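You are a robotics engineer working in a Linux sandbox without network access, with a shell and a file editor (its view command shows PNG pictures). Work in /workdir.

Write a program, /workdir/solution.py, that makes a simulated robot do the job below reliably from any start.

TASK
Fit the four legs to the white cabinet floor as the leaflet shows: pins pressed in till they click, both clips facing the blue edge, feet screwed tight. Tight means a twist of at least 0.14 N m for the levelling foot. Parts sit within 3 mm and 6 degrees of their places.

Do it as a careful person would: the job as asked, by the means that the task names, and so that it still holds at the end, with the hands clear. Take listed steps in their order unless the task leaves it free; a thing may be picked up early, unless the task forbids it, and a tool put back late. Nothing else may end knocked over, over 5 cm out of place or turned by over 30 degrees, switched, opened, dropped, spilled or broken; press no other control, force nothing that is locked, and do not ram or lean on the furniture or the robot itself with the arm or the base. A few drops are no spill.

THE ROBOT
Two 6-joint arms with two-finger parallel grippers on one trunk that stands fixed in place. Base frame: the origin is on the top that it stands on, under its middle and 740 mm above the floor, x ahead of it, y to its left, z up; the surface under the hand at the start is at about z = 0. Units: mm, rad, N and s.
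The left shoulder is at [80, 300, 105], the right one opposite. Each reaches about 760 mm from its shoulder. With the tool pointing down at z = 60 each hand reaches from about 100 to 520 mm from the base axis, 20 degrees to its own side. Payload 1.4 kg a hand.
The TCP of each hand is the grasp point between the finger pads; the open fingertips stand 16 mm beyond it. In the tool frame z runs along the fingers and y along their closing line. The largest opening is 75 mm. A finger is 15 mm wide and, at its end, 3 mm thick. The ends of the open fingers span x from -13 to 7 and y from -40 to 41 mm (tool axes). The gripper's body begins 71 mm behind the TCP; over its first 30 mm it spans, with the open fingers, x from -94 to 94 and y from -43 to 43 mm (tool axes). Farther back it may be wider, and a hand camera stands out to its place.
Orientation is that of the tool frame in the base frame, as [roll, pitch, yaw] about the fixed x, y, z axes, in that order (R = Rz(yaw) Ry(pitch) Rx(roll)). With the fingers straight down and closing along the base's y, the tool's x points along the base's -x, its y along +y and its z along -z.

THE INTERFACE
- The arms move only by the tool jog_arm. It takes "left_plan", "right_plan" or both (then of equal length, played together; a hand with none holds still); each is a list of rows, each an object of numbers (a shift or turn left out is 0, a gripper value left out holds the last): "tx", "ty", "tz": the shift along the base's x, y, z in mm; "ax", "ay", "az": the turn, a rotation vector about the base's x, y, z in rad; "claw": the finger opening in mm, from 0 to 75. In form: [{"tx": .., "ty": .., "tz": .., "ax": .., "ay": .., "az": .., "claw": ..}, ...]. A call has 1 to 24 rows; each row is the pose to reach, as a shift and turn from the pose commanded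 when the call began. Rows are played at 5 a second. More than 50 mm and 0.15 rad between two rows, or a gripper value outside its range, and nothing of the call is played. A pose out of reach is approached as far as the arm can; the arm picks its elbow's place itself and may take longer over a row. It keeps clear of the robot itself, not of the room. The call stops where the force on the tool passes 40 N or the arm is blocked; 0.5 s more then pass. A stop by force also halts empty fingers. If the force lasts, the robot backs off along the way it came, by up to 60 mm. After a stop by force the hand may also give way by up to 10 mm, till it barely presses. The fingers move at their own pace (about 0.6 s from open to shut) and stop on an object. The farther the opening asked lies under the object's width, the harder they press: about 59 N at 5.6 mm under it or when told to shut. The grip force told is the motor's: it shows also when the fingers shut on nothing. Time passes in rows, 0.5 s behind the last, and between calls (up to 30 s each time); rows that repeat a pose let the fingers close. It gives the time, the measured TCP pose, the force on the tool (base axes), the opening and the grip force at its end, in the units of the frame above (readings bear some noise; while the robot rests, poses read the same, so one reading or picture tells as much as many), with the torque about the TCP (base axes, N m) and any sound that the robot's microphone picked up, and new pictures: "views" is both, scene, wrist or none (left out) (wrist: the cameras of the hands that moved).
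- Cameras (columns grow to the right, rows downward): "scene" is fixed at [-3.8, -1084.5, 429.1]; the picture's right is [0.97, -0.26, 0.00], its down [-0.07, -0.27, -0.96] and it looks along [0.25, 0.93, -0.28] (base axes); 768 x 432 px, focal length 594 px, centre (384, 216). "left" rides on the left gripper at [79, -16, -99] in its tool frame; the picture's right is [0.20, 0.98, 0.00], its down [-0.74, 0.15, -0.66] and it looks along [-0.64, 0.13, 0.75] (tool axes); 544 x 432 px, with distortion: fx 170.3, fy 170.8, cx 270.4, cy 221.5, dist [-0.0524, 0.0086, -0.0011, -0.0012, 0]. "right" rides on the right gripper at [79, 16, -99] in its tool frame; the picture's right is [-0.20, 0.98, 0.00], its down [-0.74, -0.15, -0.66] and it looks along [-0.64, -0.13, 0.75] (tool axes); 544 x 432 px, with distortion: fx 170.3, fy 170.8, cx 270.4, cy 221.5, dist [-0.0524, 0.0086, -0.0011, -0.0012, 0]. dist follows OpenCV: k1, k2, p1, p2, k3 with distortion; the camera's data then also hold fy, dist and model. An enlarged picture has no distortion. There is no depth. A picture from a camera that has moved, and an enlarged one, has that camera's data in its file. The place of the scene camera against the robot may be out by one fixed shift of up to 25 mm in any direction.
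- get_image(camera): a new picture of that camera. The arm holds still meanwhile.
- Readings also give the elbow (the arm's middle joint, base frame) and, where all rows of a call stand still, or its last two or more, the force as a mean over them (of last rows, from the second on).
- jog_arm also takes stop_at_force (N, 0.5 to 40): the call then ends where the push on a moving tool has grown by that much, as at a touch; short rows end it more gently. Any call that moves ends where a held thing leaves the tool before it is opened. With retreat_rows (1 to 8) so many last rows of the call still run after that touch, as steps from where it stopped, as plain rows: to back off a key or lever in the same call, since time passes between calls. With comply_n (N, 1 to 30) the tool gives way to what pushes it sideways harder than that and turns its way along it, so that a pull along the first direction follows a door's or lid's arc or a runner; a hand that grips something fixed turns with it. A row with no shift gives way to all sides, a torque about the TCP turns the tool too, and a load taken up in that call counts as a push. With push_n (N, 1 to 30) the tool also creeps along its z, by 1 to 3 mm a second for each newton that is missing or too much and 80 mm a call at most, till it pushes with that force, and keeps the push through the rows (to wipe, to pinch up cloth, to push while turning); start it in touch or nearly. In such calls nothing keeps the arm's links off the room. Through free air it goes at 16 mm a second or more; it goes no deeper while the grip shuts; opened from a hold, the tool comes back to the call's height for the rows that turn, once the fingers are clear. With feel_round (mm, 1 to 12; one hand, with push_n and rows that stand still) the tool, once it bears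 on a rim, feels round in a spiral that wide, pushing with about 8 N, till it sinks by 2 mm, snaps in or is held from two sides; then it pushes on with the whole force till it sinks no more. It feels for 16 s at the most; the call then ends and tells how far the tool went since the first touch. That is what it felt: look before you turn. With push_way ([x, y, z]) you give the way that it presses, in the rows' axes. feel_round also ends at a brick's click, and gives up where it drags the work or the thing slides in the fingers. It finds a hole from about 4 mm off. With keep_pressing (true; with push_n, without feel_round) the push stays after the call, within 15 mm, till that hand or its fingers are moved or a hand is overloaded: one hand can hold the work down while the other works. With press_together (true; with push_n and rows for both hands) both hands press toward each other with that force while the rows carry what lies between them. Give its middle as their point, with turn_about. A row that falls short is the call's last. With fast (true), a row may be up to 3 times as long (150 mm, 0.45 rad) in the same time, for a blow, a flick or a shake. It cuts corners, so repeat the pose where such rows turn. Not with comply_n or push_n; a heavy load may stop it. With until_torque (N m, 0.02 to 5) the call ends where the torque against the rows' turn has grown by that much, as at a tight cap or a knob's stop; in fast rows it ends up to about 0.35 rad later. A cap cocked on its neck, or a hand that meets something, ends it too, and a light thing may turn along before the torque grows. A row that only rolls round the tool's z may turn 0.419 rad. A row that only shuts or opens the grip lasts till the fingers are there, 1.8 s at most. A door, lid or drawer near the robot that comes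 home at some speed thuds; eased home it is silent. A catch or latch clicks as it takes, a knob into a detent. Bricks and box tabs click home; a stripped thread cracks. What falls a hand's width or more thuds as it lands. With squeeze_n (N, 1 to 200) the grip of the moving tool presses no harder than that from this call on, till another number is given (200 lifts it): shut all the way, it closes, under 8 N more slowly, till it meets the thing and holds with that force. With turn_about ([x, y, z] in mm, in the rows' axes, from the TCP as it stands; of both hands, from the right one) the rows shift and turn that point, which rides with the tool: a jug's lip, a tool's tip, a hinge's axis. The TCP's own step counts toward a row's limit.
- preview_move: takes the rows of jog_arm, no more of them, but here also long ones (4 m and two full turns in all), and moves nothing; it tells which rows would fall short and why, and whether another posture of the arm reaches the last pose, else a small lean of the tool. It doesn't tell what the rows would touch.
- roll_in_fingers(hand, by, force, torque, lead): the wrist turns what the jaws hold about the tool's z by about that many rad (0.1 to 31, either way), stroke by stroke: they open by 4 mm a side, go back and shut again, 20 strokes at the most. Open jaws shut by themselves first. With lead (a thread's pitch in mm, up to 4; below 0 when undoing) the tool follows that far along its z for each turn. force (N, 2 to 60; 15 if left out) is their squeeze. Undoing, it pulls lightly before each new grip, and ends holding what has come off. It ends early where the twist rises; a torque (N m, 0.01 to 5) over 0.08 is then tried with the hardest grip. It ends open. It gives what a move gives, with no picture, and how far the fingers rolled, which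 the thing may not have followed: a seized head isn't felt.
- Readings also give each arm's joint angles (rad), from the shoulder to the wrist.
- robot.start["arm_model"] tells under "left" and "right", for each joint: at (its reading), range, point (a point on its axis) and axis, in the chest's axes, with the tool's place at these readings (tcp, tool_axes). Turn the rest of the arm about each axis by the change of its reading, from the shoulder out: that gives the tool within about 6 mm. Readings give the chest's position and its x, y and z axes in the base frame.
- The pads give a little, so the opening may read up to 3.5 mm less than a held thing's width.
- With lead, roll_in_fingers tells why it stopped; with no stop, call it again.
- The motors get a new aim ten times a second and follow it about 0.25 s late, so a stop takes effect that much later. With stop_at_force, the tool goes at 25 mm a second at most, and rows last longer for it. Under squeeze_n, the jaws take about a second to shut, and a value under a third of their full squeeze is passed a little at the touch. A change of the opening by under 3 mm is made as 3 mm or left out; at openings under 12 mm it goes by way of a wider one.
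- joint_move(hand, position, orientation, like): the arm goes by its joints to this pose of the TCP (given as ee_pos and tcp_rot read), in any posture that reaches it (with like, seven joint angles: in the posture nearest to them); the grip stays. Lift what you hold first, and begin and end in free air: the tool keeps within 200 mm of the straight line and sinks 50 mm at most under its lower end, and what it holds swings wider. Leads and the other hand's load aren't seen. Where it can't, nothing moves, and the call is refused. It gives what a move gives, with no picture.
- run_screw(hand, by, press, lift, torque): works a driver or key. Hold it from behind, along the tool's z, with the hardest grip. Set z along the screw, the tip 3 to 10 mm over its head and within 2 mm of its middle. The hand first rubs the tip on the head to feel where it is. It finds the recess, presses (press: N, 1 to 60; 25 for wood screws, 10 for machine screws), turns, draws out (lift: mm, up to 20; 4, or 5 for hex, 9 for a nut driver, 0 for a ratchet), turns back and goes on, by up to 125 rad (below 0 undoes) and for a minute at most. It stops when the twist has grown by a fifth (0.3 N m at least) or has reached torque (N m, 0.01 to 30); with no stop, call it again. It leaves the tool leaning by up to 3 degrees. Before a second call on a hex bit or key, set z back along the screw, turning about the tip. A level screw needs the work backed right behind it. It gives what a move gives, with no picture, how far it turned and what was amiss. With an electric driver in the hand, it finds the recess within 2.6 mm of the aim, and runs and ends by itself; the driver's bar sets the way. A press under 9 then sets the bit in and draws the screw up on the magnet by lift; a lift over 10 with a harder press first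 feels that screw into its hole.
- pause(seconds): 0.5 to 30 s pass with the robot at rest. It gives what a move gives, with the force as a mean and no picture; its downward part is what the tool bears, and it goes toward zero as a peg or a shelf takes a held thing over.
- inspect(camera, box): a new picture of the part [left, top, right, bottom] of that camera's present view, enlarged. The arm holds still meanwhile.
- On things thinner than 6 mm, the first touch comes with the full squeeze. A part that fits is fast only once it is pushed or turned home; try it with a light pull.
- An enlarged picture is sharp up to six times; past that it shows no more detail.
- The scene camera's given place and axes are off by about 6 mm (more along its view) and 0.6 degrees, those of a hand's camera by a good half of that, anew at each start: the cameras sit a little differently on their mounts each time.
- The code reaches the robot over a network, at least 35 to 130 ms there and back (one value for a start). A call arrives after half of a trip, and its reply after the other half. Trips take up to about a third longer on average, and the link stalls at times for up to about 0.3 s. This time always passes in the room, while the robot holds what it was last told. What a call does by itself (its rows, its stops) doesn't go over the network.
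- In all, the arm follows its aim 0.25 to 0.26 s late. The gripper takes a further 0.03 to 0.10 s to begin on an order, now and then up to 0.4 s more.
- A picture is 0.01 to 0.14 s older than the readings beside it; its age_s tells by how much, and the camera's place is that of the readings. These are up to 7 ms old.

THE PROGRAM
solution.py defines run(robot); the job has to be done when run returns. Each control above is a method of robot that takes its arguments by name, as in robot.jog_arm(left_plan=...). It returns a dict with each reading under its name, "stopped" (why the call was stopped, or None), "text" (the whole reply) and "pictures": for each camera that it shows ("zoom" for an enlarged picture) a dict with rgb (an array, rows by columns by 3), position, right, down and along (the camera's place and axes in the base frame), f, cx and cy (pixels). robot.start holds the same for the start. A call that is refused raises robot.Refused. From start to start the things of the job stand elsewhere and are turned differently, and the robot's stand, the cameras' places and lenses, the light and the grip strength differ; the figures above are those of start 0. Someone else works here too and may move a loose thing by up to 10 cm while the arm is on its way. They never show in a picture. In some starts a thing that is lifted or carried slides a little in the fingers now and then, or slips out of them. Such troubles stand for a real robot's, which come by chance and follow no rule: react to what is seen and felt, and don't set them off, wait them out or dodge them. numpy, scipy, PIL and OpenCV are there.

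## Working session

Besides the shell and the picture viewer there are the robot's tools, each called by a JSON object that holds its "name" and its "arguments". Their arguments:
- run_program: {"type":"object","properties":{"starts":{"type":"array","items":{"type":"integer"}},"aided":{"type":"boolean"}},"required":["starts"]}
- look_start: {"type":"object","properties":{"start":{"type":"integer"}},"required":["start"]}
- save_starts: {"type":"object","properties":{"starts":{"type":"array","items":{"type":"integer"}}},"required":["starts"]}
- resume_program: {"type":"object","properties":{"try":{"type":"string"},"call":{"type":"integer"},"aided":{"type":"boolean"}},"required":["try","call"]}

Start 0 reads:
time_s: 0.0
left_ee_pos: [398.4, 297.2, 111.9]
left_tcp_rot: [-3.14, -0.016, -3.14]
left_contact_force: [-0.3, 0.4, -1.0]
left_wrist_torque: [-0.01, -0.01, -0.02]
left_finger_gap: 75.0
left_finger_force: 0.1
left_joint angles: [0.007, 0.447, 0.0, 1.332, 1.379, 1.569, 0.007]
left_elbow: [194.0, 298.9, 342.8]
right_ee_pos: [398.5, -296.7, 118.9]
right_tcp_rot: [3.138, -0.033, 3.14]
right_contact_force: [-0.6, 0.5, -0.7]
right_wrist_torque: [-0.02, -0.03, -0.02]
right_finger_gap: 75.0
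right_finger_force: 0.1
right_joint angles: [0.007, 0.466, 0.0, 1.278, 1.429, 1.567, 0.009]
right_elbow: [199.0, -298.9, 340.9]
chest position: [0.1, -0.1, 104.9]
chest axes: [[1.0, 0.0, 0.0], [0.0, 1.0, 0.0], [0.0, 0.0, 1.0]]
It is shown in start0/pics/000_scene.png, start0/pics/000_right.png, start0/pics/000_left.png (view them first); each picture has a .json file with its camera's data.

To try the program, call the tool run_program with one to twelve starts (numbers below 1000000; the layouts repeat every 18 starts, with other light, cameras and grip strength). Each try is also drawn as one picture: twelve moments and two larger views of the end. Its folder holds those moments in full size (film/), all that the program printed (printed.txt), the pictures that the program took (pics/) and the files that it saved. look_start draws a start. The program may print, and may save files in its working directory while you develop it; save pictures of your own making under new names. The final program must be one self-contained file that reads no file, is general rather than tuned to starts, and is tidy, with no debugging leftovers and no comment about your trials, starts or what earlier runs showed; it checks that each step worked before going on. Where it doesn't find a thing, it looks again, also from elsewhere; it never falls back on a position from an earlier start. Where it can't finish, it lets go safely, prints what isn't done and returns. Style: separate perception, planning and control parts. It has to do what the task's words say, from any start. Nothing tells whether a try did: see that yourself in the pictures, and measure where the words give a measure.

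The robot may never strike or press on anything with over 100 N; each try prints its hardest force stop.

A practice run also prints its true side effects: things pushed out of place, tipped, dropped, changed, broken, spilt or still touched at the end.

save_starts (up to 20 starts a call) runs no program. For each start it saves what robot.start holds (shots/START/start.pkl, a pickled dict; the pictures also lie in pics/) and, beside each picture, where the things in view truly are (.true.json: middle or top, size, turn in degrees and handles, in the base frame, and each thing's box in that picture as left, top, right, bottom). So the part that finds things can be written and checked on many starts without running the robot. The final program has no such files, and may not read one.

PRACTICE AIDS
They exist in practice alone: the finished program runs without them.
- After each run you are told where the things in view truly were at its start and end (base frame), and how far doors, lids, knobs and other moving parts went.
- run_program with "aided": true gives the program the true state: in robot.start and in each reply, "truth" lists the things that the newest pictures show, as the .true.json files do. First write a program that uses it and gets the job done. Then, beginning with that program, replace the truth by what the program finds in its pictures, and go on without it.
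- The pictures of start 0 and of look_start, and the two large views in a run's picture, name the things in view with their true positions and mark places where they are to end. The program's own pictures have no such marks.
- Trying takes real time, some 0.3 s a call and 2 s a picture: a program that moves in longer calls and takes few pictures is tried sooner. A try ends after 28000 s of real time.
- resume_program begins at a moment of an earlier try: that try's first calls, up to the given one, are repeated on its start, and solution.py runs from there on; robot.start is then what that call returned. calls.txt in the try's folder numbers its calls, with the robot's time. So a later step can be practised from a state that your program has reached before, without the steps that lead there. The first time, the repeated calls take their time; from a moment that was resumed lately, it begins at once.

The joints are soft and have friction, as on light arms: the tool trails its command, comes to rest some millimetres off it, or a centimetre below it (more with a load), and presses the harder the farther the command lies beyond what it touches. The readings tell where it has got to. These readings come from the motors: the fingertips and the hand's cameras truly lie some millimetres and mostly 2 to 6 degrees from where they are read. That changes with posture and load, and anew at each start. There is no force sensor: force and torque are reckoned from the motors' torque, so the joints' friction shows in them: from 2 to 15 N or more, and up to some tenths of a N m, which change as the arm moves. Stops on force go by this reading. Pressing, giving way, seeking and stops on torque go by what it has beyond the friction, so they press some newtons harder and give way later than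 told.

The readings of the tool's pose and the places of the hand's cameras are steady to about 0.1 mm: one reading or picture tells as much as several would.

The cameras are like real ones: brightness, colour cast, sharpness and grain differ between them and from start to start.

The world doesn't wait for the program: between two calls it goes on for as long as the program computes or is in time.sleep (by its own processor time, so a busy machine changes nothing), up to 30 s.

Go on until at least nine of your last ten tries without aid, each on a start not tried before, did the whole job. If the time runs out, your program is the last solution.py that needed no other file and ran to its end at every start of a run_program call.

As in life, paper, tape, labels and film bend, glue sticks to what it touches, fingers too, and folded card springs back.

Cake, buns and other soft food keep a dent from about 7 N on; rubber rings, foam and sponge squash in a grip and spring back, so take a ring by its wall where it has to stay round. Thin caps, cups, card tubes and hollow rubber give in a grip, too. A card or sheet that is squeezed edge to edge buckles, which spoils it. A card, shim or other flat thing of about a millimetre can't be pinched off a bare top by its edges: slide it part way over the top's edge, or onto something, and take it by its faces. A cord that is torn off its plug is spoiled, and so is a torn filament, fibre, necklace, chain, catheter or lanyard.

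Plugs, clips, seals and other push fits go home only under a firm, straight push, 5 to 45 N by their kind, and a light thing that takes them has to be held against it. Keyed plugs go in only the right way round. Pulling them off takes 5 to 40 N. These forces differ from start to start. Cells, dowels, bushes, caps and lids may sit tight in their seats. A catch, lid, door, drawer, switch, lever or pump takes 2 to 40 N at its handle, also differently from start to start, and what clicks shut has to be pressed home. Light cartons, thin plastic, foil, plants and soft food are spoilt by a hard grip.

```bash
cd /workdir && ls -laR . | head -50 && cat start0/pics/*.json && nproc && free -g && python3 -c "import cv2, scipy, numpy; print(cv2.__version__, scipy.__version__, numpy.__version__)"
```

```text
.:
total 16
drwxr-xr-x  4 agent agent 4096 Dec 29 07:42 .
drwxr-xr-x 22 root  root  4096 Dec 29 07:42 ..
drwxr-xr-x  2 agent agent 4096 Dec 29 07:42 pics
drwxr-xr-x  3 agent agent 4096 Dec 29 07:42 start0

./pics:
total 8
drwxr-xr-x 2 agent agent 4096 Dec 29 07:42 .
drwxr-xr-x 4 agent agent 4096 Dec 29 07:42 ..

./start0:
total 12
drwxr-xr-x 3 agent agent 4096 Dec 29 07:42 .
drwxr-xr-x 4 agent agent 4096 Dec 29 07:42 ..
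drwxr-xr-x 2 agent agent 4096 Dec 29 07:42 pics

./start0/pics:
total 1264
drwxr-xr-x 2 agent agent   4096 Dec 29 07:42 .
drwxr-xr-x 3 agent agent   4096 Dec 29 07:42 ..
-rw-r--r-- 1 agent agent    272 Jan  1  1970 000_left.json
-rw-r--r-- 1 agent agent 358042 Jan  1  1970 000_left.png
-rw-r--r-- 1 agent agent    278 Jan  1  1970 000_right.json
-rw-r--r-- 1 agent agent 326872 Jan  1  1970 000_right.png
-rw-r--r-- 1 agent agent    194 Jan  1  1970 000_scene.json
-rw-r--r-- 1 agent agent 581698 Jan  1  1970 000_scene.png
{"position": [322.0, 281.2, 211.9], "right": [-0.2039, 0.979, 0.002], "down": [0.748, 0.1545, 0.6454], "along": [0.6316, 0.1331, -0.7638], "f": 170.3, "cx": 270.4, "cy": 221.5, "fy": 170.8, "dist": [-0.0524, 0.0086, -0.0011, -0.0012, 0], "model": "radial", "age_s": 0.022}{"position": [321.8, -281.9, 221.8], "right": [0.2048, 0.9788, -0.0027], "down": [0.7591, -0.1572, 0.6317], "along": [0.6178, -0.1314, -0.7752], "f": 170.3, "cx": 270.4, "cy": 221.5, "fy": 170.8, "dist": [-0.0524, 0.0086, -0.0011, -0.0012, 0], "model": "radial", "age_s": 0.023}{"position": [-3.8, -1084.5, 429.1], "right": [0.9662, -0.258, 0.0], "down": [-0.0729, -0.2729, -0.9593], "along": [0.2474, 0.9268, -0.2825], "f": 593.5, "cx": 384.0, "cy": 216.0, "age_s": 0.08}2
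               total        used        free      shared  buff/cache   available
Mem:               3           0           3           0           0           3
Swap:              0           0           0
4.12.0 1.16.1 2.3.5
```

View /workdir/start0/pics/000_scene.png

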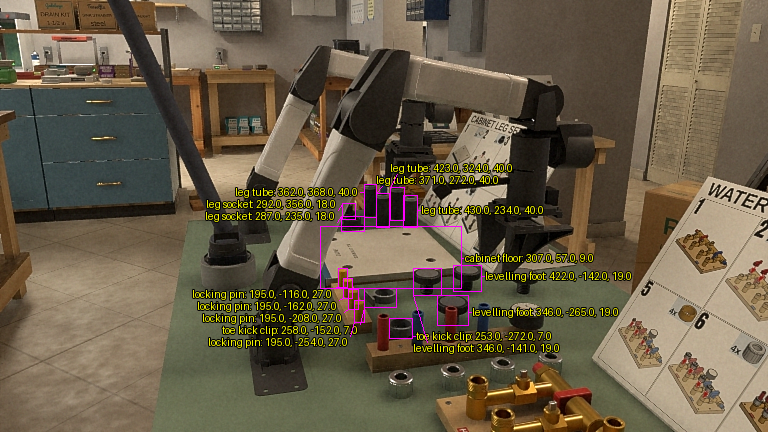

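View /workdir/start0/pics/000_right.png

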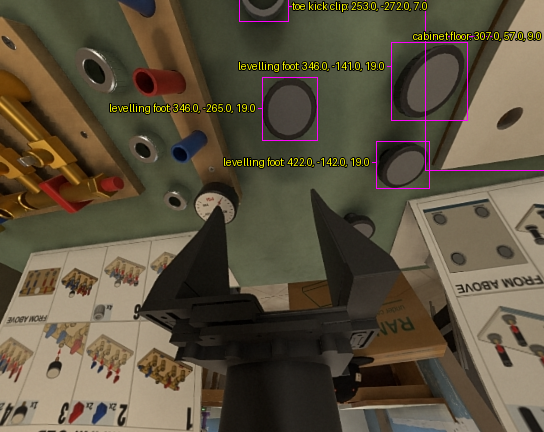

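View /workdir/start0/pics/000_left.png

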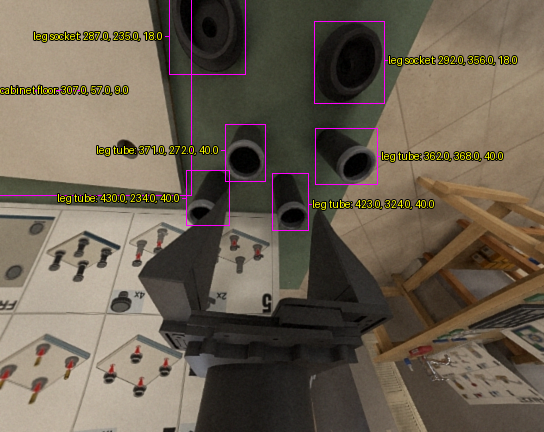

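{"name": "save_starts", "arguments": {"starts": [0,1,2,3,4,5,6,7,8,9,10,11,12,13,14,15,16,17]}}

```text
shots/0: start.pkl, pics/000_scene.true.json, pics/000_right.true.json, pics/000_left.true.json
shots/1: start.pkl, pics/000_scene.true.json, pics/000_right.true.json, pics/000_left.true.json
shots/2: start.pkl, pics/000_scene.true.json, pics/000_right.true.json, pics/000_left.true.json
shots/3: start.pkl, pics/000_scene.true.json, pics/000_right.true.json, pics/000_left.true.json
shots/4: start.pkl, pics/000_scene.true.json, pics/000_right.true.json, pics/000_left.true.json
shots/5: start.pkl, pics/000_scene.true.json, pics/000_right.true.json, pics/000_left.true.json
shots/6: start.pkl, pics/000_scene.true.json, pics/000_right.true.json, pics/000_left.true.json
shots/7: start.pkl, pics/000_scene.true.json, pics/000_right.true.json, pics/000_left.true.json
shots/8: start.pkl, pics/000_scene.true.json, pics/000_right.true.json, pics/000_left.true.json
shots/9: start.pkl, pics/000_scene.true.json, pics/000_right.true.json, pics/000_left.true.json
shots/10: start.pkl, pics/000_scene.true.json, pics/000_right.true.json, pics/000_left.true.json
shots/11: start.pkl, pics/000_scene.true.json, pics/000_right.true.json, pics/000_left.true.json
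shots/12: start.pkl, pics/000_scene.true.json, pics/000_right.true.json, pics/000_left.true.json
shots/13: start.pkl, pics/000_scene.true.json, pics/000_right.true.json, pics/000_left.true.json
shots/14: start.pkl, pics/000_scene.true.json, pics/000_right.true.json, pics/000_left.true.json
shots/15: start.pkl, pics/000_scene.true.json, pics/000_right.true.json, pics/000_left.true.json
shots/16: start.pkl, pics/000_scene.true.json, pics/000_right.true.json, pics/000_left.true.json
shots/17: start.pkl, pics/000_scene.true.json, pics/000_right.true.json, pics/000_left.true.json
```

```bash
cd /workdir && ls shots/0 shots/0/pics && cat shots/0/pics/*.true.json && python3 -c "
import pickle
d=pickle.load(open('shots/0/start.pkl','rb'))
for k,v in d.items():
    if k=='pictures':
        for c,p in v.items(): print(c,{a:(b.shape if hasattr(b,'shape') and a=='rgb' else b) for a,b in p.items()})
    else: print(k,v)
"
```

```text
shots/0:
pics
start.pkl

shots/0/pics:
000_left.json
000_left.png
000_left.true.json
000_right.json
000_right.png
000_right.true.json
000_scene.json
000_scene.png
000_scene.true.json
{"time_s": 0.0, "things": [{"name": "cabinet floor", "centre": [307.0, 57.0, 9.0], "size": [270.0, 272.0, 18.0], "yaw": -90.0, "tilt": 0, "foot_top_z": [0.0, 18.0], "box": [-21, -12, 191, 195]}, {"name": "leg tube", "centre": [371.0, 272.0, 40.0], "size": [31.0, 31.0, 80.0], "yaw": -110.0, "tilt": 0, "foot_top_z": [0.0, 80.0], "box": [225, 124, 265, 181]}, {"name": "toe kick clip", "centre": [258.0, -152.0, 7.0], "size": [42.0, 50.0, 14.0], "yaw": -82.0, "tilt": 0, "foot_top_z": [0.0, 14.0]}, {"name": "leg tube", "centre": [362.0, 368.0, 40.0], "size": [31.0, 31.0, 80.0], "yaw": -80.0, "tilt": 0, "foot_top_z": [0.0, 80.0], "box": [315, 128, 377, 184]}, {"name": "toe kick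 clip", "centre": [253.0, -272.0, 7.0], "size": [42.0, 50.0, 14.0], "yaw": -98.0, "tilt": 0, "foot_top_z": [0.0, 14.0]}, {"name": "leg socket", "centre": [287.0, 235.0, 18.0], "size": [52.0, 52.0, 35.0], "yaw": -92.0, "tilt": 0, "foot_top_z": [0.0, 35.0], "box": [169, -4, 245, 74]}, {"name": "leg tube", "centre": [430.0, 234.0, 40.0], "size": [31.0, 31.0, 80.0], "yaw": -117.0, "tilt": 0, "foot_top_z": [0.0, 80.0], "box": [186, 170, 229, 225]}, {"name": "leg socket", "centre": [292.0, 356.0, 18.0], "size": [52.0, 52.0, 35.0], "yaw": -94.0, "tilt": 0, "foot_top_z": [0.0, 35.0], "box": [314, 21, 384, 103]}, {"name": "leg tube", "centre": [423.0, 324.0, 40.0], "size": [31.0, 31.0, 80.0], "yaw": -96.0, "tilt": 0, "foot_top_z": [0.0, 80.0], "box": [272, 173, 308, 230]}, {"name": "locking pin", "centre": [195.0, -116.0, 27.0], "size": [16.0, 16.0, 44.0], "yaw": -90.0, "tilt": 0, "foot_top_z": [5.0, 49.0]}, {"name": "levelling foot", "centre": [346.0, -141.0, 19.0], "size": [50.0, 49.0, 38.0], "yaw": -110.0, "tilt": 0, "foot_top_z": [0.0, 39.0]}, {"name": "locking pin", "centre": [195.0, -162.0, 27.0], "size": [16.0, 16.0, 44.0], "yaw": -90.0, "tilt": 0, "foot_top_z": [5.0, 49.0]}, {"name": "levelling foot", "centre": [346.0, -265.0, 19.0], "size": [50.0, 49.0, 38.0], "yaw": -90.0, "tilt": 0, "foot_top_z": [0.0, 39.0]}, {"name": "locking pin", "centre": [195.0, -208.0, 27.0], "size": [16.0, 16.0, 44.0], "yaw": -90.0, "tilt": 0, "foot_top_z": [5.0, 49.0]}, {"name": "levelling foot", "centre": [422.0, -142.0, 19.0], "size": [50.0, 49.0, 38.0], "yaw": -90.0, "tilt": 0, "foot_top_z": [0.0, 39.0]}, {"name": "locking pin", "centre": [195.0, -254.0, 27.0], "size": [16.0, 16.0, 44.0], "yaw": -90.0, "tilt": 0, "foot_top_z": [5.0, 49.0]}]}{"time_s": 0.0, "things": [{"name": "cabinet floor",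 "centre": [307.0, 57.0, 9.0], "size": [270.0, 272.0, 18.0], "yaw": -90.0, "tilt": 0, "foot_top_z": [0.0, 18.0], "box": [425, -10, 557, 170]}, {"name": "leg tube", "centre": [371.0, 272.0, 40.0], "size": [31.0, 31.0, 80.0], "yaw": -110.0, "tilt": 0, "foot_top_z": [0.0, 80.0]}, {"name": "toe kick clip", "centre": [258.0, -152.0, 7.0], "size": [42.0, 50.0, 14.0], "yaw": -82.0, "tilt": 0, "foot_top_z": [0.0, 14.0]}, {"name": "leg tube", "centre": [362.0, 368.0, 40.0], "size": [31.0, 31.0, 80.0], "yaw": -80.0, "tilt": 0, "foot_top_z": [0.0, 80.0]}, {"name": "toe kick clip", "centre": [253.0, -272.0, 7.0], "size": [42.0, 50.0, 14.0], "yaw": -98.0, "tilt": 0, "foot_top_z": [0.0, 14.0], "box": [239, -4, 288, 21]}, {"name": "leg socket", "centre": [287.0, 235.0, 18.0], "size": [52.0, 52.0, 35.0], "yaw": -92.0, "tilt": 0, "foot_top_z": [0.0, 35.0]}, {"name": "leg tube", "centre": [430.0, 234.0, 40.0], "size": [31.0, 31.0, 80.0], "yaw": -117.0, "tilt": 0, "foot_top_z": [0.0, 80.0]}, {"name": "leg socket", "centre": [292.0, 356.0, 18.0], "size": [52.0, 52.0, 35.0], "yaw": -94.0, "tilt": 0, "foot_top_z": [0.0, 35.0]}, {"name": "leg tube", "centre": [423.0, 324.0, 40.0], "size": [31.0, 31.0, 80.0], "yaw": -96.0, "tilt": 0, "foot_top_z": [0.0, 80.0]}, {"name": "locking pin", "centre": [195.0, -116.0, 27.0], "size": [16.0, 16.0, 44.0], "yaw": -90.0, "tilt": 0, "foot_top_z": [5.0, 49.0]}, {"name": "levelling foot", "centre": [346.0, -141.0, 19.0], "size": [50.0, 49.0, 38.0], "yaw": -110.0, "tilt": 0, "foot_top_z": [0.0, 39.0], "box": [391, 42, 467, 120]}, {"name": "locking pin", "centre": [195.0, -162.0, 27.0], "size": [16.0, 16.0, 44.0], "yaw": -90.0, "tilt": 0, "foot_top_z": [5.0, 49.0]}, {"name": "levelling foot", "centre": [346.0, -265.0, 19.0], "size": [50.0, 49.0, 38.0], "yaw": -90.0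, "tilt": 0, "foot_top_z": [0.0, 39.0], "box": [262, 77, 317, 140]}, {"name": "locking pin", "centre": [195.0, -208.0, 27.0], "size": [16.0, 16.0, 44.0], "yaw": -90.0, "tilt": 0, "foot_top_z": [5.0, 49.0]}, {"name": "levelling foot", "centre": [422.0, -142.0, 19.0], "size": [50.0, 49.0, 38.0], "yaw": -90.0, "tilt": 0, "foot_top_z": [0.0, 39.0], "box": [376, 141, 429, 188]}, {"name": "locking pin", "centre": [195.0, -254.0, 27.0], "size": [16.0, 16.0, 44.0], "yaw": -90.0, "tilt": 0, "foot_top_z": [5.0, 49.0]}]}{"time_s": 0.0, "things": [{"name": "cabinet floor", "centre": [307.0, 57.0, 9.0], "size": [270.0, 272.0, 18.0], "yaw": -90.0, "tilt": 0, "foot_top_z": [0.0, 18.0], "box": [320, 226, 461, 288]}, {"name": "leg tube", "centre": [371.0, 272.0, 40.0], "size": [31.0, 31.0, 80.0], "yaw": -110.0, "tilt": 0, "foot_top_z": [0.0, 80.0], "box": [376, 193, 389, 227]}, {"name": "toe kick clip", "centre": [258.0, -152.0, 7.0], "size": [42.0, 50.0, 14.0], "yaw": -82.0, "tilt": 0, "foot_top_z": [0.0, 14.0], "box": [364, 288, 396, 307]}, {"name": "leg tube", "centre": [362.0, 368.0, 40.0], "size": [31.0, 31.0, 80.0], "yaw": -80.0, "tilt": 0, "foot_top_z": [0.0, 80.0], "box": [364, 184, 376, 217]}, {"name": "toe kick clip", "centre": [253.0, -272.0, 7.0], "size": [42.0, 50.0, 14.0], "yaw": -98.0, "tilt": 0, "foot_top_z": [0.0, 14.0], "box": [389, 318, 412, 338]}, {"name": "leg socket", "centre": [287.0, 235.0, 18.0], "size": [52.0, 52.0, 35.0], "yaw": -92.0, "tilt": 0, "foot_top_z": [0.0, 35.0], "box": [341, 216, 364, 231]}, {"name": "leg tube", "centre": [430.0, 234.0, 40.0], "size": [31.0, 31.0, 80.0], "yaw": -117.0, "tilt": 0, "foot_top_z": [0.0, 80.0], "box": [403, 195, 417, 227]}, {"name": "leg socket", "centre": [292.0, 356.0, 18.0], "size": [52.0, 52.0, 35.0], "yaw": -94.0, "tilt":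 0, "foot_top_z": [0.0, 35.0], "box": [342, 203, 355, 219]}, {"name": "leg tube", "centre": [423.0, 324.0, 40.0], "size": [31.0, 31.0, 80.0], "yaw": -96.0, "tilt": 0, "foot_top_z": [0.0, 80.0], "box": [390, 187, 404, 220]}, {"name": "locking pin", "centre": [195.0, -116.0, 27.0], "size": [16.0, 16.0, 44.0], "yaw": -90.0, "tilt": 0, "foot_top_z": [5.0, 49.0], "box": [338, 268, 347, 287]}, {"name": "levelling foot", "centre": [346.0, -141.0, 19.0], "size": [50.0, 49.0, 38.0], "yaw": -110.0, "tilt": 0, "foot_top_z": [0.0, 39.0], "box": [413, 268, 441, 295]}, {"name": "locking pin", "centre": [195.0, -162.0, 27.0], "size": [16.0, 16.0, 44.0], "yaw": -90.0, "tilt": 0, "foot_top_z": [5.0, 49.0], "box": [343, 278, 352, 298]}, {"name": "levelling foot", "centre": [346.0, -265.0, 19.0], "size": [50.0, 49.0, 38.0], "yaw": -90.0, "tilt": 0, "foot_top_z": [0.0, 39.0], "box": [437, 295, 468, 325]}, {"name": "locking pin", "centre": [195.0, -208.0, 27.0], "size": [16.0, 16.0, 44.0], "yaw": -90.0, "tilt": 0, "foot_top_z": [5.0, 49.0], "box": [348, 289, 358, 309]}, {"name": "levelling foot", "centre": [422.0, -142.0, 19.0], "size": [50.0, 49.0, 38.0], "yaw": -90.0, "tilt": 0, "foot_top_z": [0.0, 39.0], "box": [453, 265, 481, 291]}, {"name": "locking pin", "centre": [195.0, -254.0, 27.0], "size": [16.0, 16.0, 44.0], "yaw": -90.0, "tilt": 0, "foot_top_z": [5.0, 49.0], "box": [354, 300, 364, 322]}]}stopped None
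text time_s: 0.0
left_ee_pos: [398.4, 297.2, 111.9]
left_tcp_rot: [-3.14, -0.016, -3.14]
left_contact_force: [-0.3, 0.4, -1.0]
left_wrist_torque: [-0.01, -0.01, -0.02]
left_finger_gap: 75.0
left_finger_force: 0.1
left_joint angles: [0.007, 0.447, 0.0, 1.332, 1.379, 1.569, 0.007]
left_elbow: [194.0, 298.9, 342.8]
right_ee_pos: [398.5, -296.7, 118.9]
right_tcp_rot: [3.138, -0.033, 3.14]
right_contact_force: [-0.6, 0.5, -0.7]
right_wrist_torque: [-0.02, -0.03, -0.02]
right_finger_gap: 75.0
right_finger_force: 0.1
right_joint angles: [0.007, 0.466, 0.0, 1.278, 1.429, 1.567, 0.009]
right_elbow: [199.0, -298.9, 340.9]
chest position: [0.1, -0.1, 104.9]
chest axes: [[1.0, 0.0, 0.0], [0.0, 1.0, 0.0], [0.0, 0.0, 1.0]]
time_s 0.0
left_ee_pos [398.4, 297.2, 111.9]
left_tcp_rot [-3.14, -0.016, -3.14]
left_contact_force [-0.3, 0.4, -1.0]
left_wrist_torque [-0.01, -0.01, -0.02]
left_finger_gap 75.0
left_finger_force 0.1
left_joint angles [0.007, 0.447, 0.0, 1.332, 1.379, 1.569, 0.007]
left_elbow [194.0, 298.9, 342.8]
right_ee_pos [398.5, -296.7, 118.9]
right_tcp_rot [3.138, -0.033, 3.14]
right_contact_force [-0.6, 0.5, -0.7]
right_wrist_torque [-0.02, -0.03, -0.02]
right_finger_gap 75.0
right_finger_force 0.1
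right_joint angles [0.007, 0.466, 0.0, 1.278, 1.429, 1.567, 0.009]
right_elbow [199.0, -298.9, 340.9]
chest position [0.1, -0.1, 104.9]
chest axes [[1.0, 0.0, 0.0], [0.0, 1.0, 0.0], [0.0, 0.0, 1.0]]
scene {'position': array([   -3.8, -1084.5,   429.1]), 'right': array([ 0.9662, -0.258 ,  0.    ]), 'down': array([-0.0729, -0.2729, -0.9593]), 'along': array([ 0.2474,  0.9268, -0.2825]), 'f': 593.5, 'cx': 384.0, 'cy': 216.0, 'age_s': 0.08, 'rgb': (432, 768, 3)}
right {'position': array([ 321.8, -281.9,  221.8]), 'right': array([ 0.2048,  0.9788, -0.0027]), 'down': array([ 0.7591, -0.1572,  0.6317]), 'along': array([ 0.6178, -0.1314, -0.7752]), 'f': 170.3, 'cx': 270.4, 'cy': 221.5, 'fy': 170.8, 'dist': array([-0.0524,  0.0086, -0.0011, -0.0012,  0.    ]), 'model': 'radial', 'age_s': 0.023, 'rgb': (432, 544, 3)}
left {'position': array([322. , 281.2, 211.9]), 'right': array([-0.2039,  0.979 ,  0.002 ]), 'down': array([0.748 , 0.1545, 0.6454]), 'along': array([ 0.6316,  0.1331, -0.7638]), 'f': 170.3, 'cx': 270.4, 'cy': 221.5, 'fy': 170.8, 'dist': array([-0.0524,  0.0086, -0.0011, -0.0012,  0.    ]), 'model': 'radial', 'age_s': 0.022, 'rgb': (432, 544, 3)}
arm_model {'left': {'at': [0.00681, 0.44663, 0.0, 1.33099, 1.37933, 1.5694, 0.00768], 'range': [[-2.58309, 3.01942], [-1.53589, 2.05949], [0.0, 0.0], [0.03491, 3.05433], [-1.53589, 1.53589], [0.03491, 3.10669], [-2.05949, 2.05949]], 'point': [[60.0, 300.0, -40.9], [80.0, 299.8, 0.0], [80.0, 299.8, 0.0], [194.0, 299.1, 238.1], [446.1, 297.3, 246.6], [484.5, 297.1, 172.0], [444.4, 297.3, 137.3]], 'axis': [[0.0, 0.0, -1.0], [0.0068, 1.0, 0.0], [0.0, 0.0, 0.0], [0.0068, 1.0, 0.0], [0.0068, 1.0, 0.0], [0.9999, -0.0068, -0.0152], [0.0153, 0.0013, 0.9999]], 'slides': [False, False, False, False, False, False, False], 'tcp': [398.4,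 297.1, 7.0], 'tool_axes': [[-0.9999, -0.0009, 0.0153], [-0.0009, 1.0, -0.0013], [-0.0153, -0.0013, -0.9999]]}, 'right': {'at': [0.00646, 0.46583, 0.0, 1.27828, 1.43012, 1.56678, 0.00838], 'range': [[-2.58309, 3.01942], [-1.53589, 2.05949], [0.0, 0.0], [0.03491, 3.05433], [-1.53589, 1.53589], [0.03491, 3.10669], [-2.05949, 2.05949]], 'point': [[60.0, -300.0, -40.9], [80.0, -299.8, 0.0], [80.0, -299.8, 0.0], [198.6, -299.1, 235.9], [450.2, -297.4, 252.8], [487.3, -297.2, 177.5], [446.7, -297.3, 143.5]], 'axis': [[0.0, 0.0, 1.0], [-0.0065, 1.0, 0.0], [0.0, 0.0, 0.0], [-0.0065, 1.0, 0.0], [-0.0065, 1.0, 0.0], [-0.9994, -0.0065, 0.0326], [-0.0326, 0.0038, -0.9995]], 'slides': [False, False, False, False, False, False, False], 'tcp': [398.4, -296.8, 14.0], 'tool_axes': [[-0.9995, 0.002, 0.0326], [0.0021, 1.0, 0.0037], [-0.0326, 0.0038, -0.9995]]}}
```

```bash
cd /workdir && python3 -c "
import json,glob
for s in range(18):
    t=json.load(open(f'shots/{s}/pics/000_scene.true.json'))['things']
    d={}
    for x in t: d.setdefault(x['name'],[]).append(x)
    print('start',s)
    for k,v in sorted(d.items()):
        print('  ',k,v[0]['size'],[(*[int(c) for c in x['centre']],int(x['yaw'])) for x in v])
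"
python3 -c "
import cv2,numpy as np
ims=[cv2.imread(f'/workdir/shots/{s}/pics/000_scene.png') for s in range(18)]
for k in range(3):
    a=ims[6*k:6*k+6]
    cv2.imwrite(f'/workdir/pics/m{k}.png',np.vstack([np.hstack(a[0:2]),np.hstack(a[2:4]),np.hstack(a[4:6])]))
"
```

```text
start 0
   cabinet floor [270.0, 272.0, 18.0] [(307, 57, 9, -90)]
   leg socket [52.0, 52.0, 35.0] [(287, 235, 18, -92), (292, 356, 18, -94)]
   leg tube [31.0, 31.0, 80.0] [(371, 272, 40, -110), (362, 368, 40, -80), (430, 234, 40, -117), (423, 324, 40, -96)]
   levelling foot [50.0, 49.0, 38.0] [(346, -141, 19, -110), (346, -265, 19, -90), (422, -142, 19, -90)]
   locking pin [16.0, 16.0, 44.0] [(195, -116, 27, -90), (195, -162, 27, -90), (195, -208, 27, -90), (195, -254, 27, -90)]
   toe kick clip [42.0, 50.0, 14.0] [(258, -152, 7, -82), (253, -272, 7, -98)]
start 1
   cabinet floor [270.0, 272.0, 18.0] [(262, 300, 9, -90)]
   leg socket [52.0, 52.0, 35.0] [(55, 469, 18, -101), (135, 561, 18, -78), (226, 510, 18, -78)]
   leg tube [31.0, 31.0, 80.0] [(303, 545, 40, -83), (321, 601, 40, -92), (315, 491, 40, -89), (445, 613, 40, -97)]
   levelling foot [50.0, 49.0, 38.0] [(303, 120, 19, -92), (301, -2, 19, -62), (373, 118, 19, -87)]
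   locking pin [16.0, 16.0, 44.0] [(145, 134, 27, -90), (145, 88, 27, -90), (145, 42, 27, -90)]
   toe kick clip [42.0, 50.0, 14.0] [(212, 120, 7, -99), (217, 34, 7, -102)]
start 2
   cabinet floor [270.0, 272.0, 18.0] [(292, 420, 9, -89)]
   leg socket [52.0, 52.0, 35.0] [(59, 483, 18, -79), (43, 568, 18, -101), (246, 626, 18, -94), (177, 704, 18, -91)]
   leg tube [31.0, 31.0, 80.0] [(315, 611, 40, -96), (447, 671, 40, -61), (388, 597, 40, -93), (352, 735, 40, -99)]
   levelling foot [50.0, 49.0, 38.0] [(302, 239, 19, -86), (296, 158, 19, -107), (386, 221, 19, -102)]
   locking pin [16.0, 16.0, 44.0] [(145, 234, 27, -90), (145, 188, 27, -90)]
   toe kick clip [42.0, 50.0, 14.0] [(204, 227, 7, -90), (218, 160, 7, -70)]
start 3
   cabinet floor [270.0, 272.0, 18.0] [(315, 376, 9, -90)]
   leg socket [52.0, 52.0, 35.0] [(120, 520, 18, -104), (293, 563, 18, -91), (302, 656, 18, -70)]
   leg tube [31.0, 31.0, 80.0] [(373, 572, 40, -69), (376, 638, 40, -113), (430, 564, 40, -68), (497, 670, 40, -120)]
   levelling foot [50.0, 49.0, 38.0] [(359, 185, 19, -90), (343, 28, 19, -99), (436, 144, 19, -81)]
   locking pin [16.0, 16.0, 44.0] [(195, 184, 27, -90), (195, 138, 27, -90), (195, 92, 27, -90)]
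   toe kick clip [42.0, 50.0, 14.0] [(285, 158, 7, -72), (268, 28, 7, -69)]
start 4
   cabinet floor [270.0, 272.0, 18.0] [(296, 358, 9, -88)]
   leg socket [52.0, 52.0, 35.0] [(101, 461, 18, -66), (132, 628, 18, -61), (238, 560, 18, -70), (256, 645, 18, -121)]
   leg tube [31.0, 31.0, 80.0] [(368, 578, 40, -103), (367, 671, 40, -98), (447, 550, 40, -74), (440, 617, 40, -96)]
   levelling foot [50.0, 49.0, 38.0] [(356, 169, 19, -101), (342, 63, 19, -96)]
   locking pin [16.0, 16.0, 44.0] [(195, 184, 27, -90), (195, 138, 27, -90), (195, 92, 27, -90)]
   toe kick clip [42.0, 50.0, 14.0] [(272, 177, 7, -96), (270, 85, 7, -90)]
start 5
   cabinet floor [270.0, 272.0, 18.0] [(273, 64, 9, -87)]
   leg socket [52.0, 52.0, 35.0] [(181, 268, 18, -93), (208, 358, 18, -61), (301, 266, 18, -104), (298, 348, 18, -97)]
   leg tube [31.0, 31.0, 80.0] [(383, 278, 40, -82), (379, 338, 40, -98), (444, 282, 40, -101), (435, 371, 40, -78)]
   levelling foot [50.0, 49.0, 38.0] [(359, -126, 19, -89), (348, -198, 19, -92), (454, -151, 19, -119), (452, -238, 19, -100)]
   pressure gauge [50.0, 49.0, 46.0] [(425, -363, 38, -90)]
   toe kick clip [42.0, 50.0, 14.0] [(272, -148, 7, -84), (318, -274, 7, -107)]
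start 6
   cabinet floor [270.0, 272.0, 18.0] [(316, 366, 9, -86)]
   leg socket [52.0, 52.0, 35.0] [(96, 473, 18, -51), (114, 611, 18, -72)]
   leg tube [31.0, 31.0, 80.0] [(351, 552, 40, -86), (358, 615, 40, -90), (433, 584, 40, -111), (416, 673, 40, -82)]
   levelling foot [50.0, 49.0, 38.0] [(356, 146, 19, -90), (338, 56, 19, -98), (425, 177, 19, -88)]
   locking pin [16.0, 16.0, 44.0] [(195, 184, 27, -90), (195, 138, 27, -90), (195, 92, 27, -90), (195, 46, 27, -90)]
   toe kick clip [42.0, 50.0, 14.0] [(263, 139, 7, -93), (254, 62, 7, -89)]
start 7
   cabinet floor [270.0, 272.0, 18.0] [(316, 260, 9, -90)]
   knurled nut [31.0, 31.0, 24.0] [(426, -235, 12, -90), (354, -235, 12, -90)]
   leg socket [52.0, 52.0, 35.0] [(143, 445, 18, -72), (221, 500, 18, -95), (292, 470, 18, -86), (291, 560, 18, -92)]
   leg tube [31.0, 31.0, 80.0] [(380, 450, 40, -105), (372, 539, 40, -77), (436, 445, 40, -92), (544, 467, 40, -53)]
   levelling foot [50.0, 49.0, 38.0] [(345, 77, 19, -92), (348, -18, 19, -101), (422, -14, 19, -91)]
   locking pin [16.0, 16.0, 44.0] [(195, 84, 27, -90)]
   toe kick clip [42.0, 50.0, 14.0] [(256, -56, 7, -88)]
start 8
   cabinet floor [270.0, 272.0, 18.0] [(313, 369, 9, -89)]
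   leg socket [52.0, 52.0, 35.0] [(91, 520, 18, -81), (108, 600, 18, -90)]
   leg tube [31.0, 31.0, 80.0] [(366, 569, 40, -82), (378, 651, 40, -75), (484, 563, 40, -106), (563, 578, 40, -103)]
   levelling foot [50.0, 49.0, 38.0] [(356, 155, 19, -93), (356, 53, 19, -93), (425, 154, 19, -91)]
   locking pin [16.0, 16.0, 44.0] [(195, 184, 27, -90), (195, 138, 27, -90), (195, 92, 27, -90), (195, 46, 27, -90)]
   toe kick clip [42.0, 50.0, 14.0] [(276, 189, 7, -98), (275, 44, 7, -84)]
start 9
   cabinet floor [270.0, 272.0, 18.0] [(316, 162, 9, -98)]
   leg socket [52.0, 52.0, 35.0] [(150, 371, 18, -83), (156, 459, 18, -74), (290, 367, 18, -82), (247, 438, 18, -88)]
   leg tube [31.0, 31.0, 80.0] [(372, 372, 40, -100), (366, 463, 40, -83), (452, 368, 40, -125), (445, 468, 40, -74)]
   levelling foot [50.0, 49.0, 38.0] [(343, -44, 19, -97), (346, -124, 19, -75)]
   locking pin [16.0, 16.0, 44.0] [(195, -16, 27, -90), (195, -62, 27, -90), (195, -108, 27, -90)]
   toe kick clip [42.0, 50.0, 14.0] [(265, -35, 7, -93), (260, -143, 7, -103)]
start 10
   cabinet floor [270.0, 272.0, 18.0] [(300, 365, 9, -86)]
   leg socket [52.0, 52.0, 35.0] [(100, 457, 18, -73), (118, 608, 18, -86), (205, 565, 18, -105), (283, 557, 18, -81)]
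   leg tube [31.0, 31.0, 80.0] [(370, 541, 40, -92), (385, 632, 40, -101), (429, 556, 40, -71), (445, 639, 40, -89)]
   levelling foot [50.0, 49.0, 38.0] [(342, 160, 19, -101), (351, 65, 19, -102)]
   locking pin [16.0, 16.0, 44.0] [(195, 184, 27, -90), (195, 138, 27, -90), (195, 92, 27, -90)]
   toe kick clip [42.0, 50.0, 14.0] [(264, 143, 7, -88), (259, 52, 7, -93)]
start 11
   cabinet floor [270.0, 272.0, 18.0] [(316, 367, 9, -84)]
   leg socket [52.0, 52.0, 35.0] [(99, 484, 18, -115), (178, 665, 18, -110), (262, 576, 18, -96), (303, 656, 18, -89)]
   leg tube [31.0, 31.0, 80.0] [(357, 570, 40, -90), (370, 662, 40, -79), (471, 564, 40, -115), (549, 579, 40, -89)]
   levelling foot [50.0, 49.0, 38.0] [(365, 173, 19, -95), (341, 77, 19, -107)]
   locking pin [16.0, 16.0, 44.0] [(195, 184, 27, -90), (195, 138, 27, -90), (195, 92, 27, -90)]
   toe kick clip [42.0, 50.0, 14.0] [(295, 167, 7, -99), (264, 32, 7, -82)]
start 12
   cabinet floor [270.0, 272.0, 18.0] [(286, 256, 9, -91)]
   leg socket [52.0, 52.0, 35.0] [(170, 450, 18, -90), (99, 451, 18, -96), (251, 449, 18, -107), (261, 541, 18, -98)]
   leg tube [31.0, 31.0, 80.0] [(352, 497, 40, -91), (492, 447, 40, -100), (433, 429, 40, -108), (567, 469, 40, -71)]
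   levelling foot [50.0, 49.0, 38.0] [(359, 66, 19, -76), (344, -26, 19, -89)]
   locking pin [16.0, 16.0, 44.0] [(195, 84, 27, -90), (195, 38, 27, -90), (195, -8, 27, -90)]
   toe kick clip [42.0, 50.0, 14.0] [(274, 71, 7, -92), (267, -61, 7, -97)]
start 13
   cabinet floor [270.0, 272.0, 18.0] [(288, 58, 9, -94)]
   leg socket [52.0, 52.0, 35.0] [(216, 262, 18, -91), (206, 353, 18, -81), (289, 250, 18, -94), (282, 356, 18, -83)]
   leg tube [31.0, 31.0, 80.0] [(354, 266, 40, -88), (367, 330, 40, -92), (443, 240, 40, -107), (440, 301, 40, -60)]
   levelling foot [50.0, 49.0, 38.0] [(359, -155, 19, -92), (344, -244, 19, -74), (444, -157, 19, -95), (419, -269, 19, -97)]
   locking pin [16.0, 16.0, 44.0] [(195, -116, 27, -90)]
   toe kick clip [42.0, 50.0, 14.0] [(277, -143, 7, -72), (257, -241, 7, -96)]
start 14
   cabinet floor [270.0, 272.0, 18.0] [(287, 259, 9, -96)]
   leg socket [52.0, 52.0, 35.0] [(171, 465, 18, -102), (86, 463, 18, -74), (269, 469, 18, -102), (232, 564, 18, -71)]
   leg tube [31.0, 31.0, 80.0] [(358, 462, 40, -66), (380, 561, 40, -86), (433, 453, 40, -106), (521, 524, 40, -123)]
   levelling foot [50.0, 49.0, 38.0] [(357, 47, 19, -78), (341, -59, 19, -90)]
   locking pin [16.0, 16.0, 44.0] [(195, 84, 27, -90), (195, 38, 27, -90), (195, -8, 27, -90)]
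   toe kick clip [42.0, 50.0, 14.0] [(279, 41, 7, -84), (257, -53, 7, -96)]
start 15
   cabinet floor [270.0, 272.0, 18.0] [(310, 263, 9, -98)]
   leg socket [52.0, 52.0, 35.0] [(222, 475, 18, -95), (104, 451, 18, -56), (310, 462, 18, -87), (288, 557, 18, -112)]
   leg tube [31.0, 31.0, 80.0] [(371, 461, 40, -82), (390, 535, 40, -88), (442, 491, 40, -84), (481, 572, 40, -62)]
   levelling foot [50.0, 49.0, 38.0] [(349, 48, 19, -78), (347, -66, 19, -87)]
   locking pin [16.0, 16.0, 44.0] [(195, 84, 27, -90), (195, 38, 27, -90), (195, -8, 27, -90)]
   toe kick clip [42.0, 50.0, 14.0] [(276, 72, 7, -86), (264, -48, 7, -103)]
start 16
   cabinet floor [270.0, 272.0, 18.0] [(305, 68, 9, -84)]
   leg socket [52.0, 52.0, 35.0] [(287, 266, 18, -94), (295, 342, 18, -108)]
   leg tube [31.0, 31.0, 80.0] [(361, 292, 40, -92), (501, 221, 40, -88), (443, 280, 40, -91), (528, 327, 40, -99)]
   levelling foot [50.0, 49.0, 38.0] [(346, -155, 19, -89), (348, -273, 19, -96), (432, -125, 19, -83)]
   locking pin [16.0, 16.0, 44.0] [(195, -116, 27, -90), (195, -162, 27, -90), (195, -208, 27, -90), (195, -254, 27, -90)]
   toe kick clip [42.0, 50.0, 14.0] [(256, -144, 7, -87), (276, -248, 7, -83)]
start 17
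   cabinet floor [270.0, 272.0, 18.0] [(283, 308, 9, -92)]
   leg socket [52.0, 52.0, 35.0] [(45, 454, 18, -90), (96, 567, 18, -110), (192, 603, 18, -85)]
   leg tube [31.0, 31.0, 80.0] [(308, 528, 40, -68), (312, 601, 40, -104), (385, 515, 40, -98), (397, 598, 40, -95)]
   levelling foot [50.0, 49.0, 38.0] [(312, 99, 19, -103), (312, -14, 19, -103), (440, 100, 19, -78)]
   locking pin [16.0, 16.0, 44.0] [(145, 134, 27, -90), (145, 88, 27, -90), (145, 42, 27, -90)]
   toe kick clip [42.0, 50.0, 14.0] [(222, 129, 7, -87), (225, 44, 7, -63)]
```

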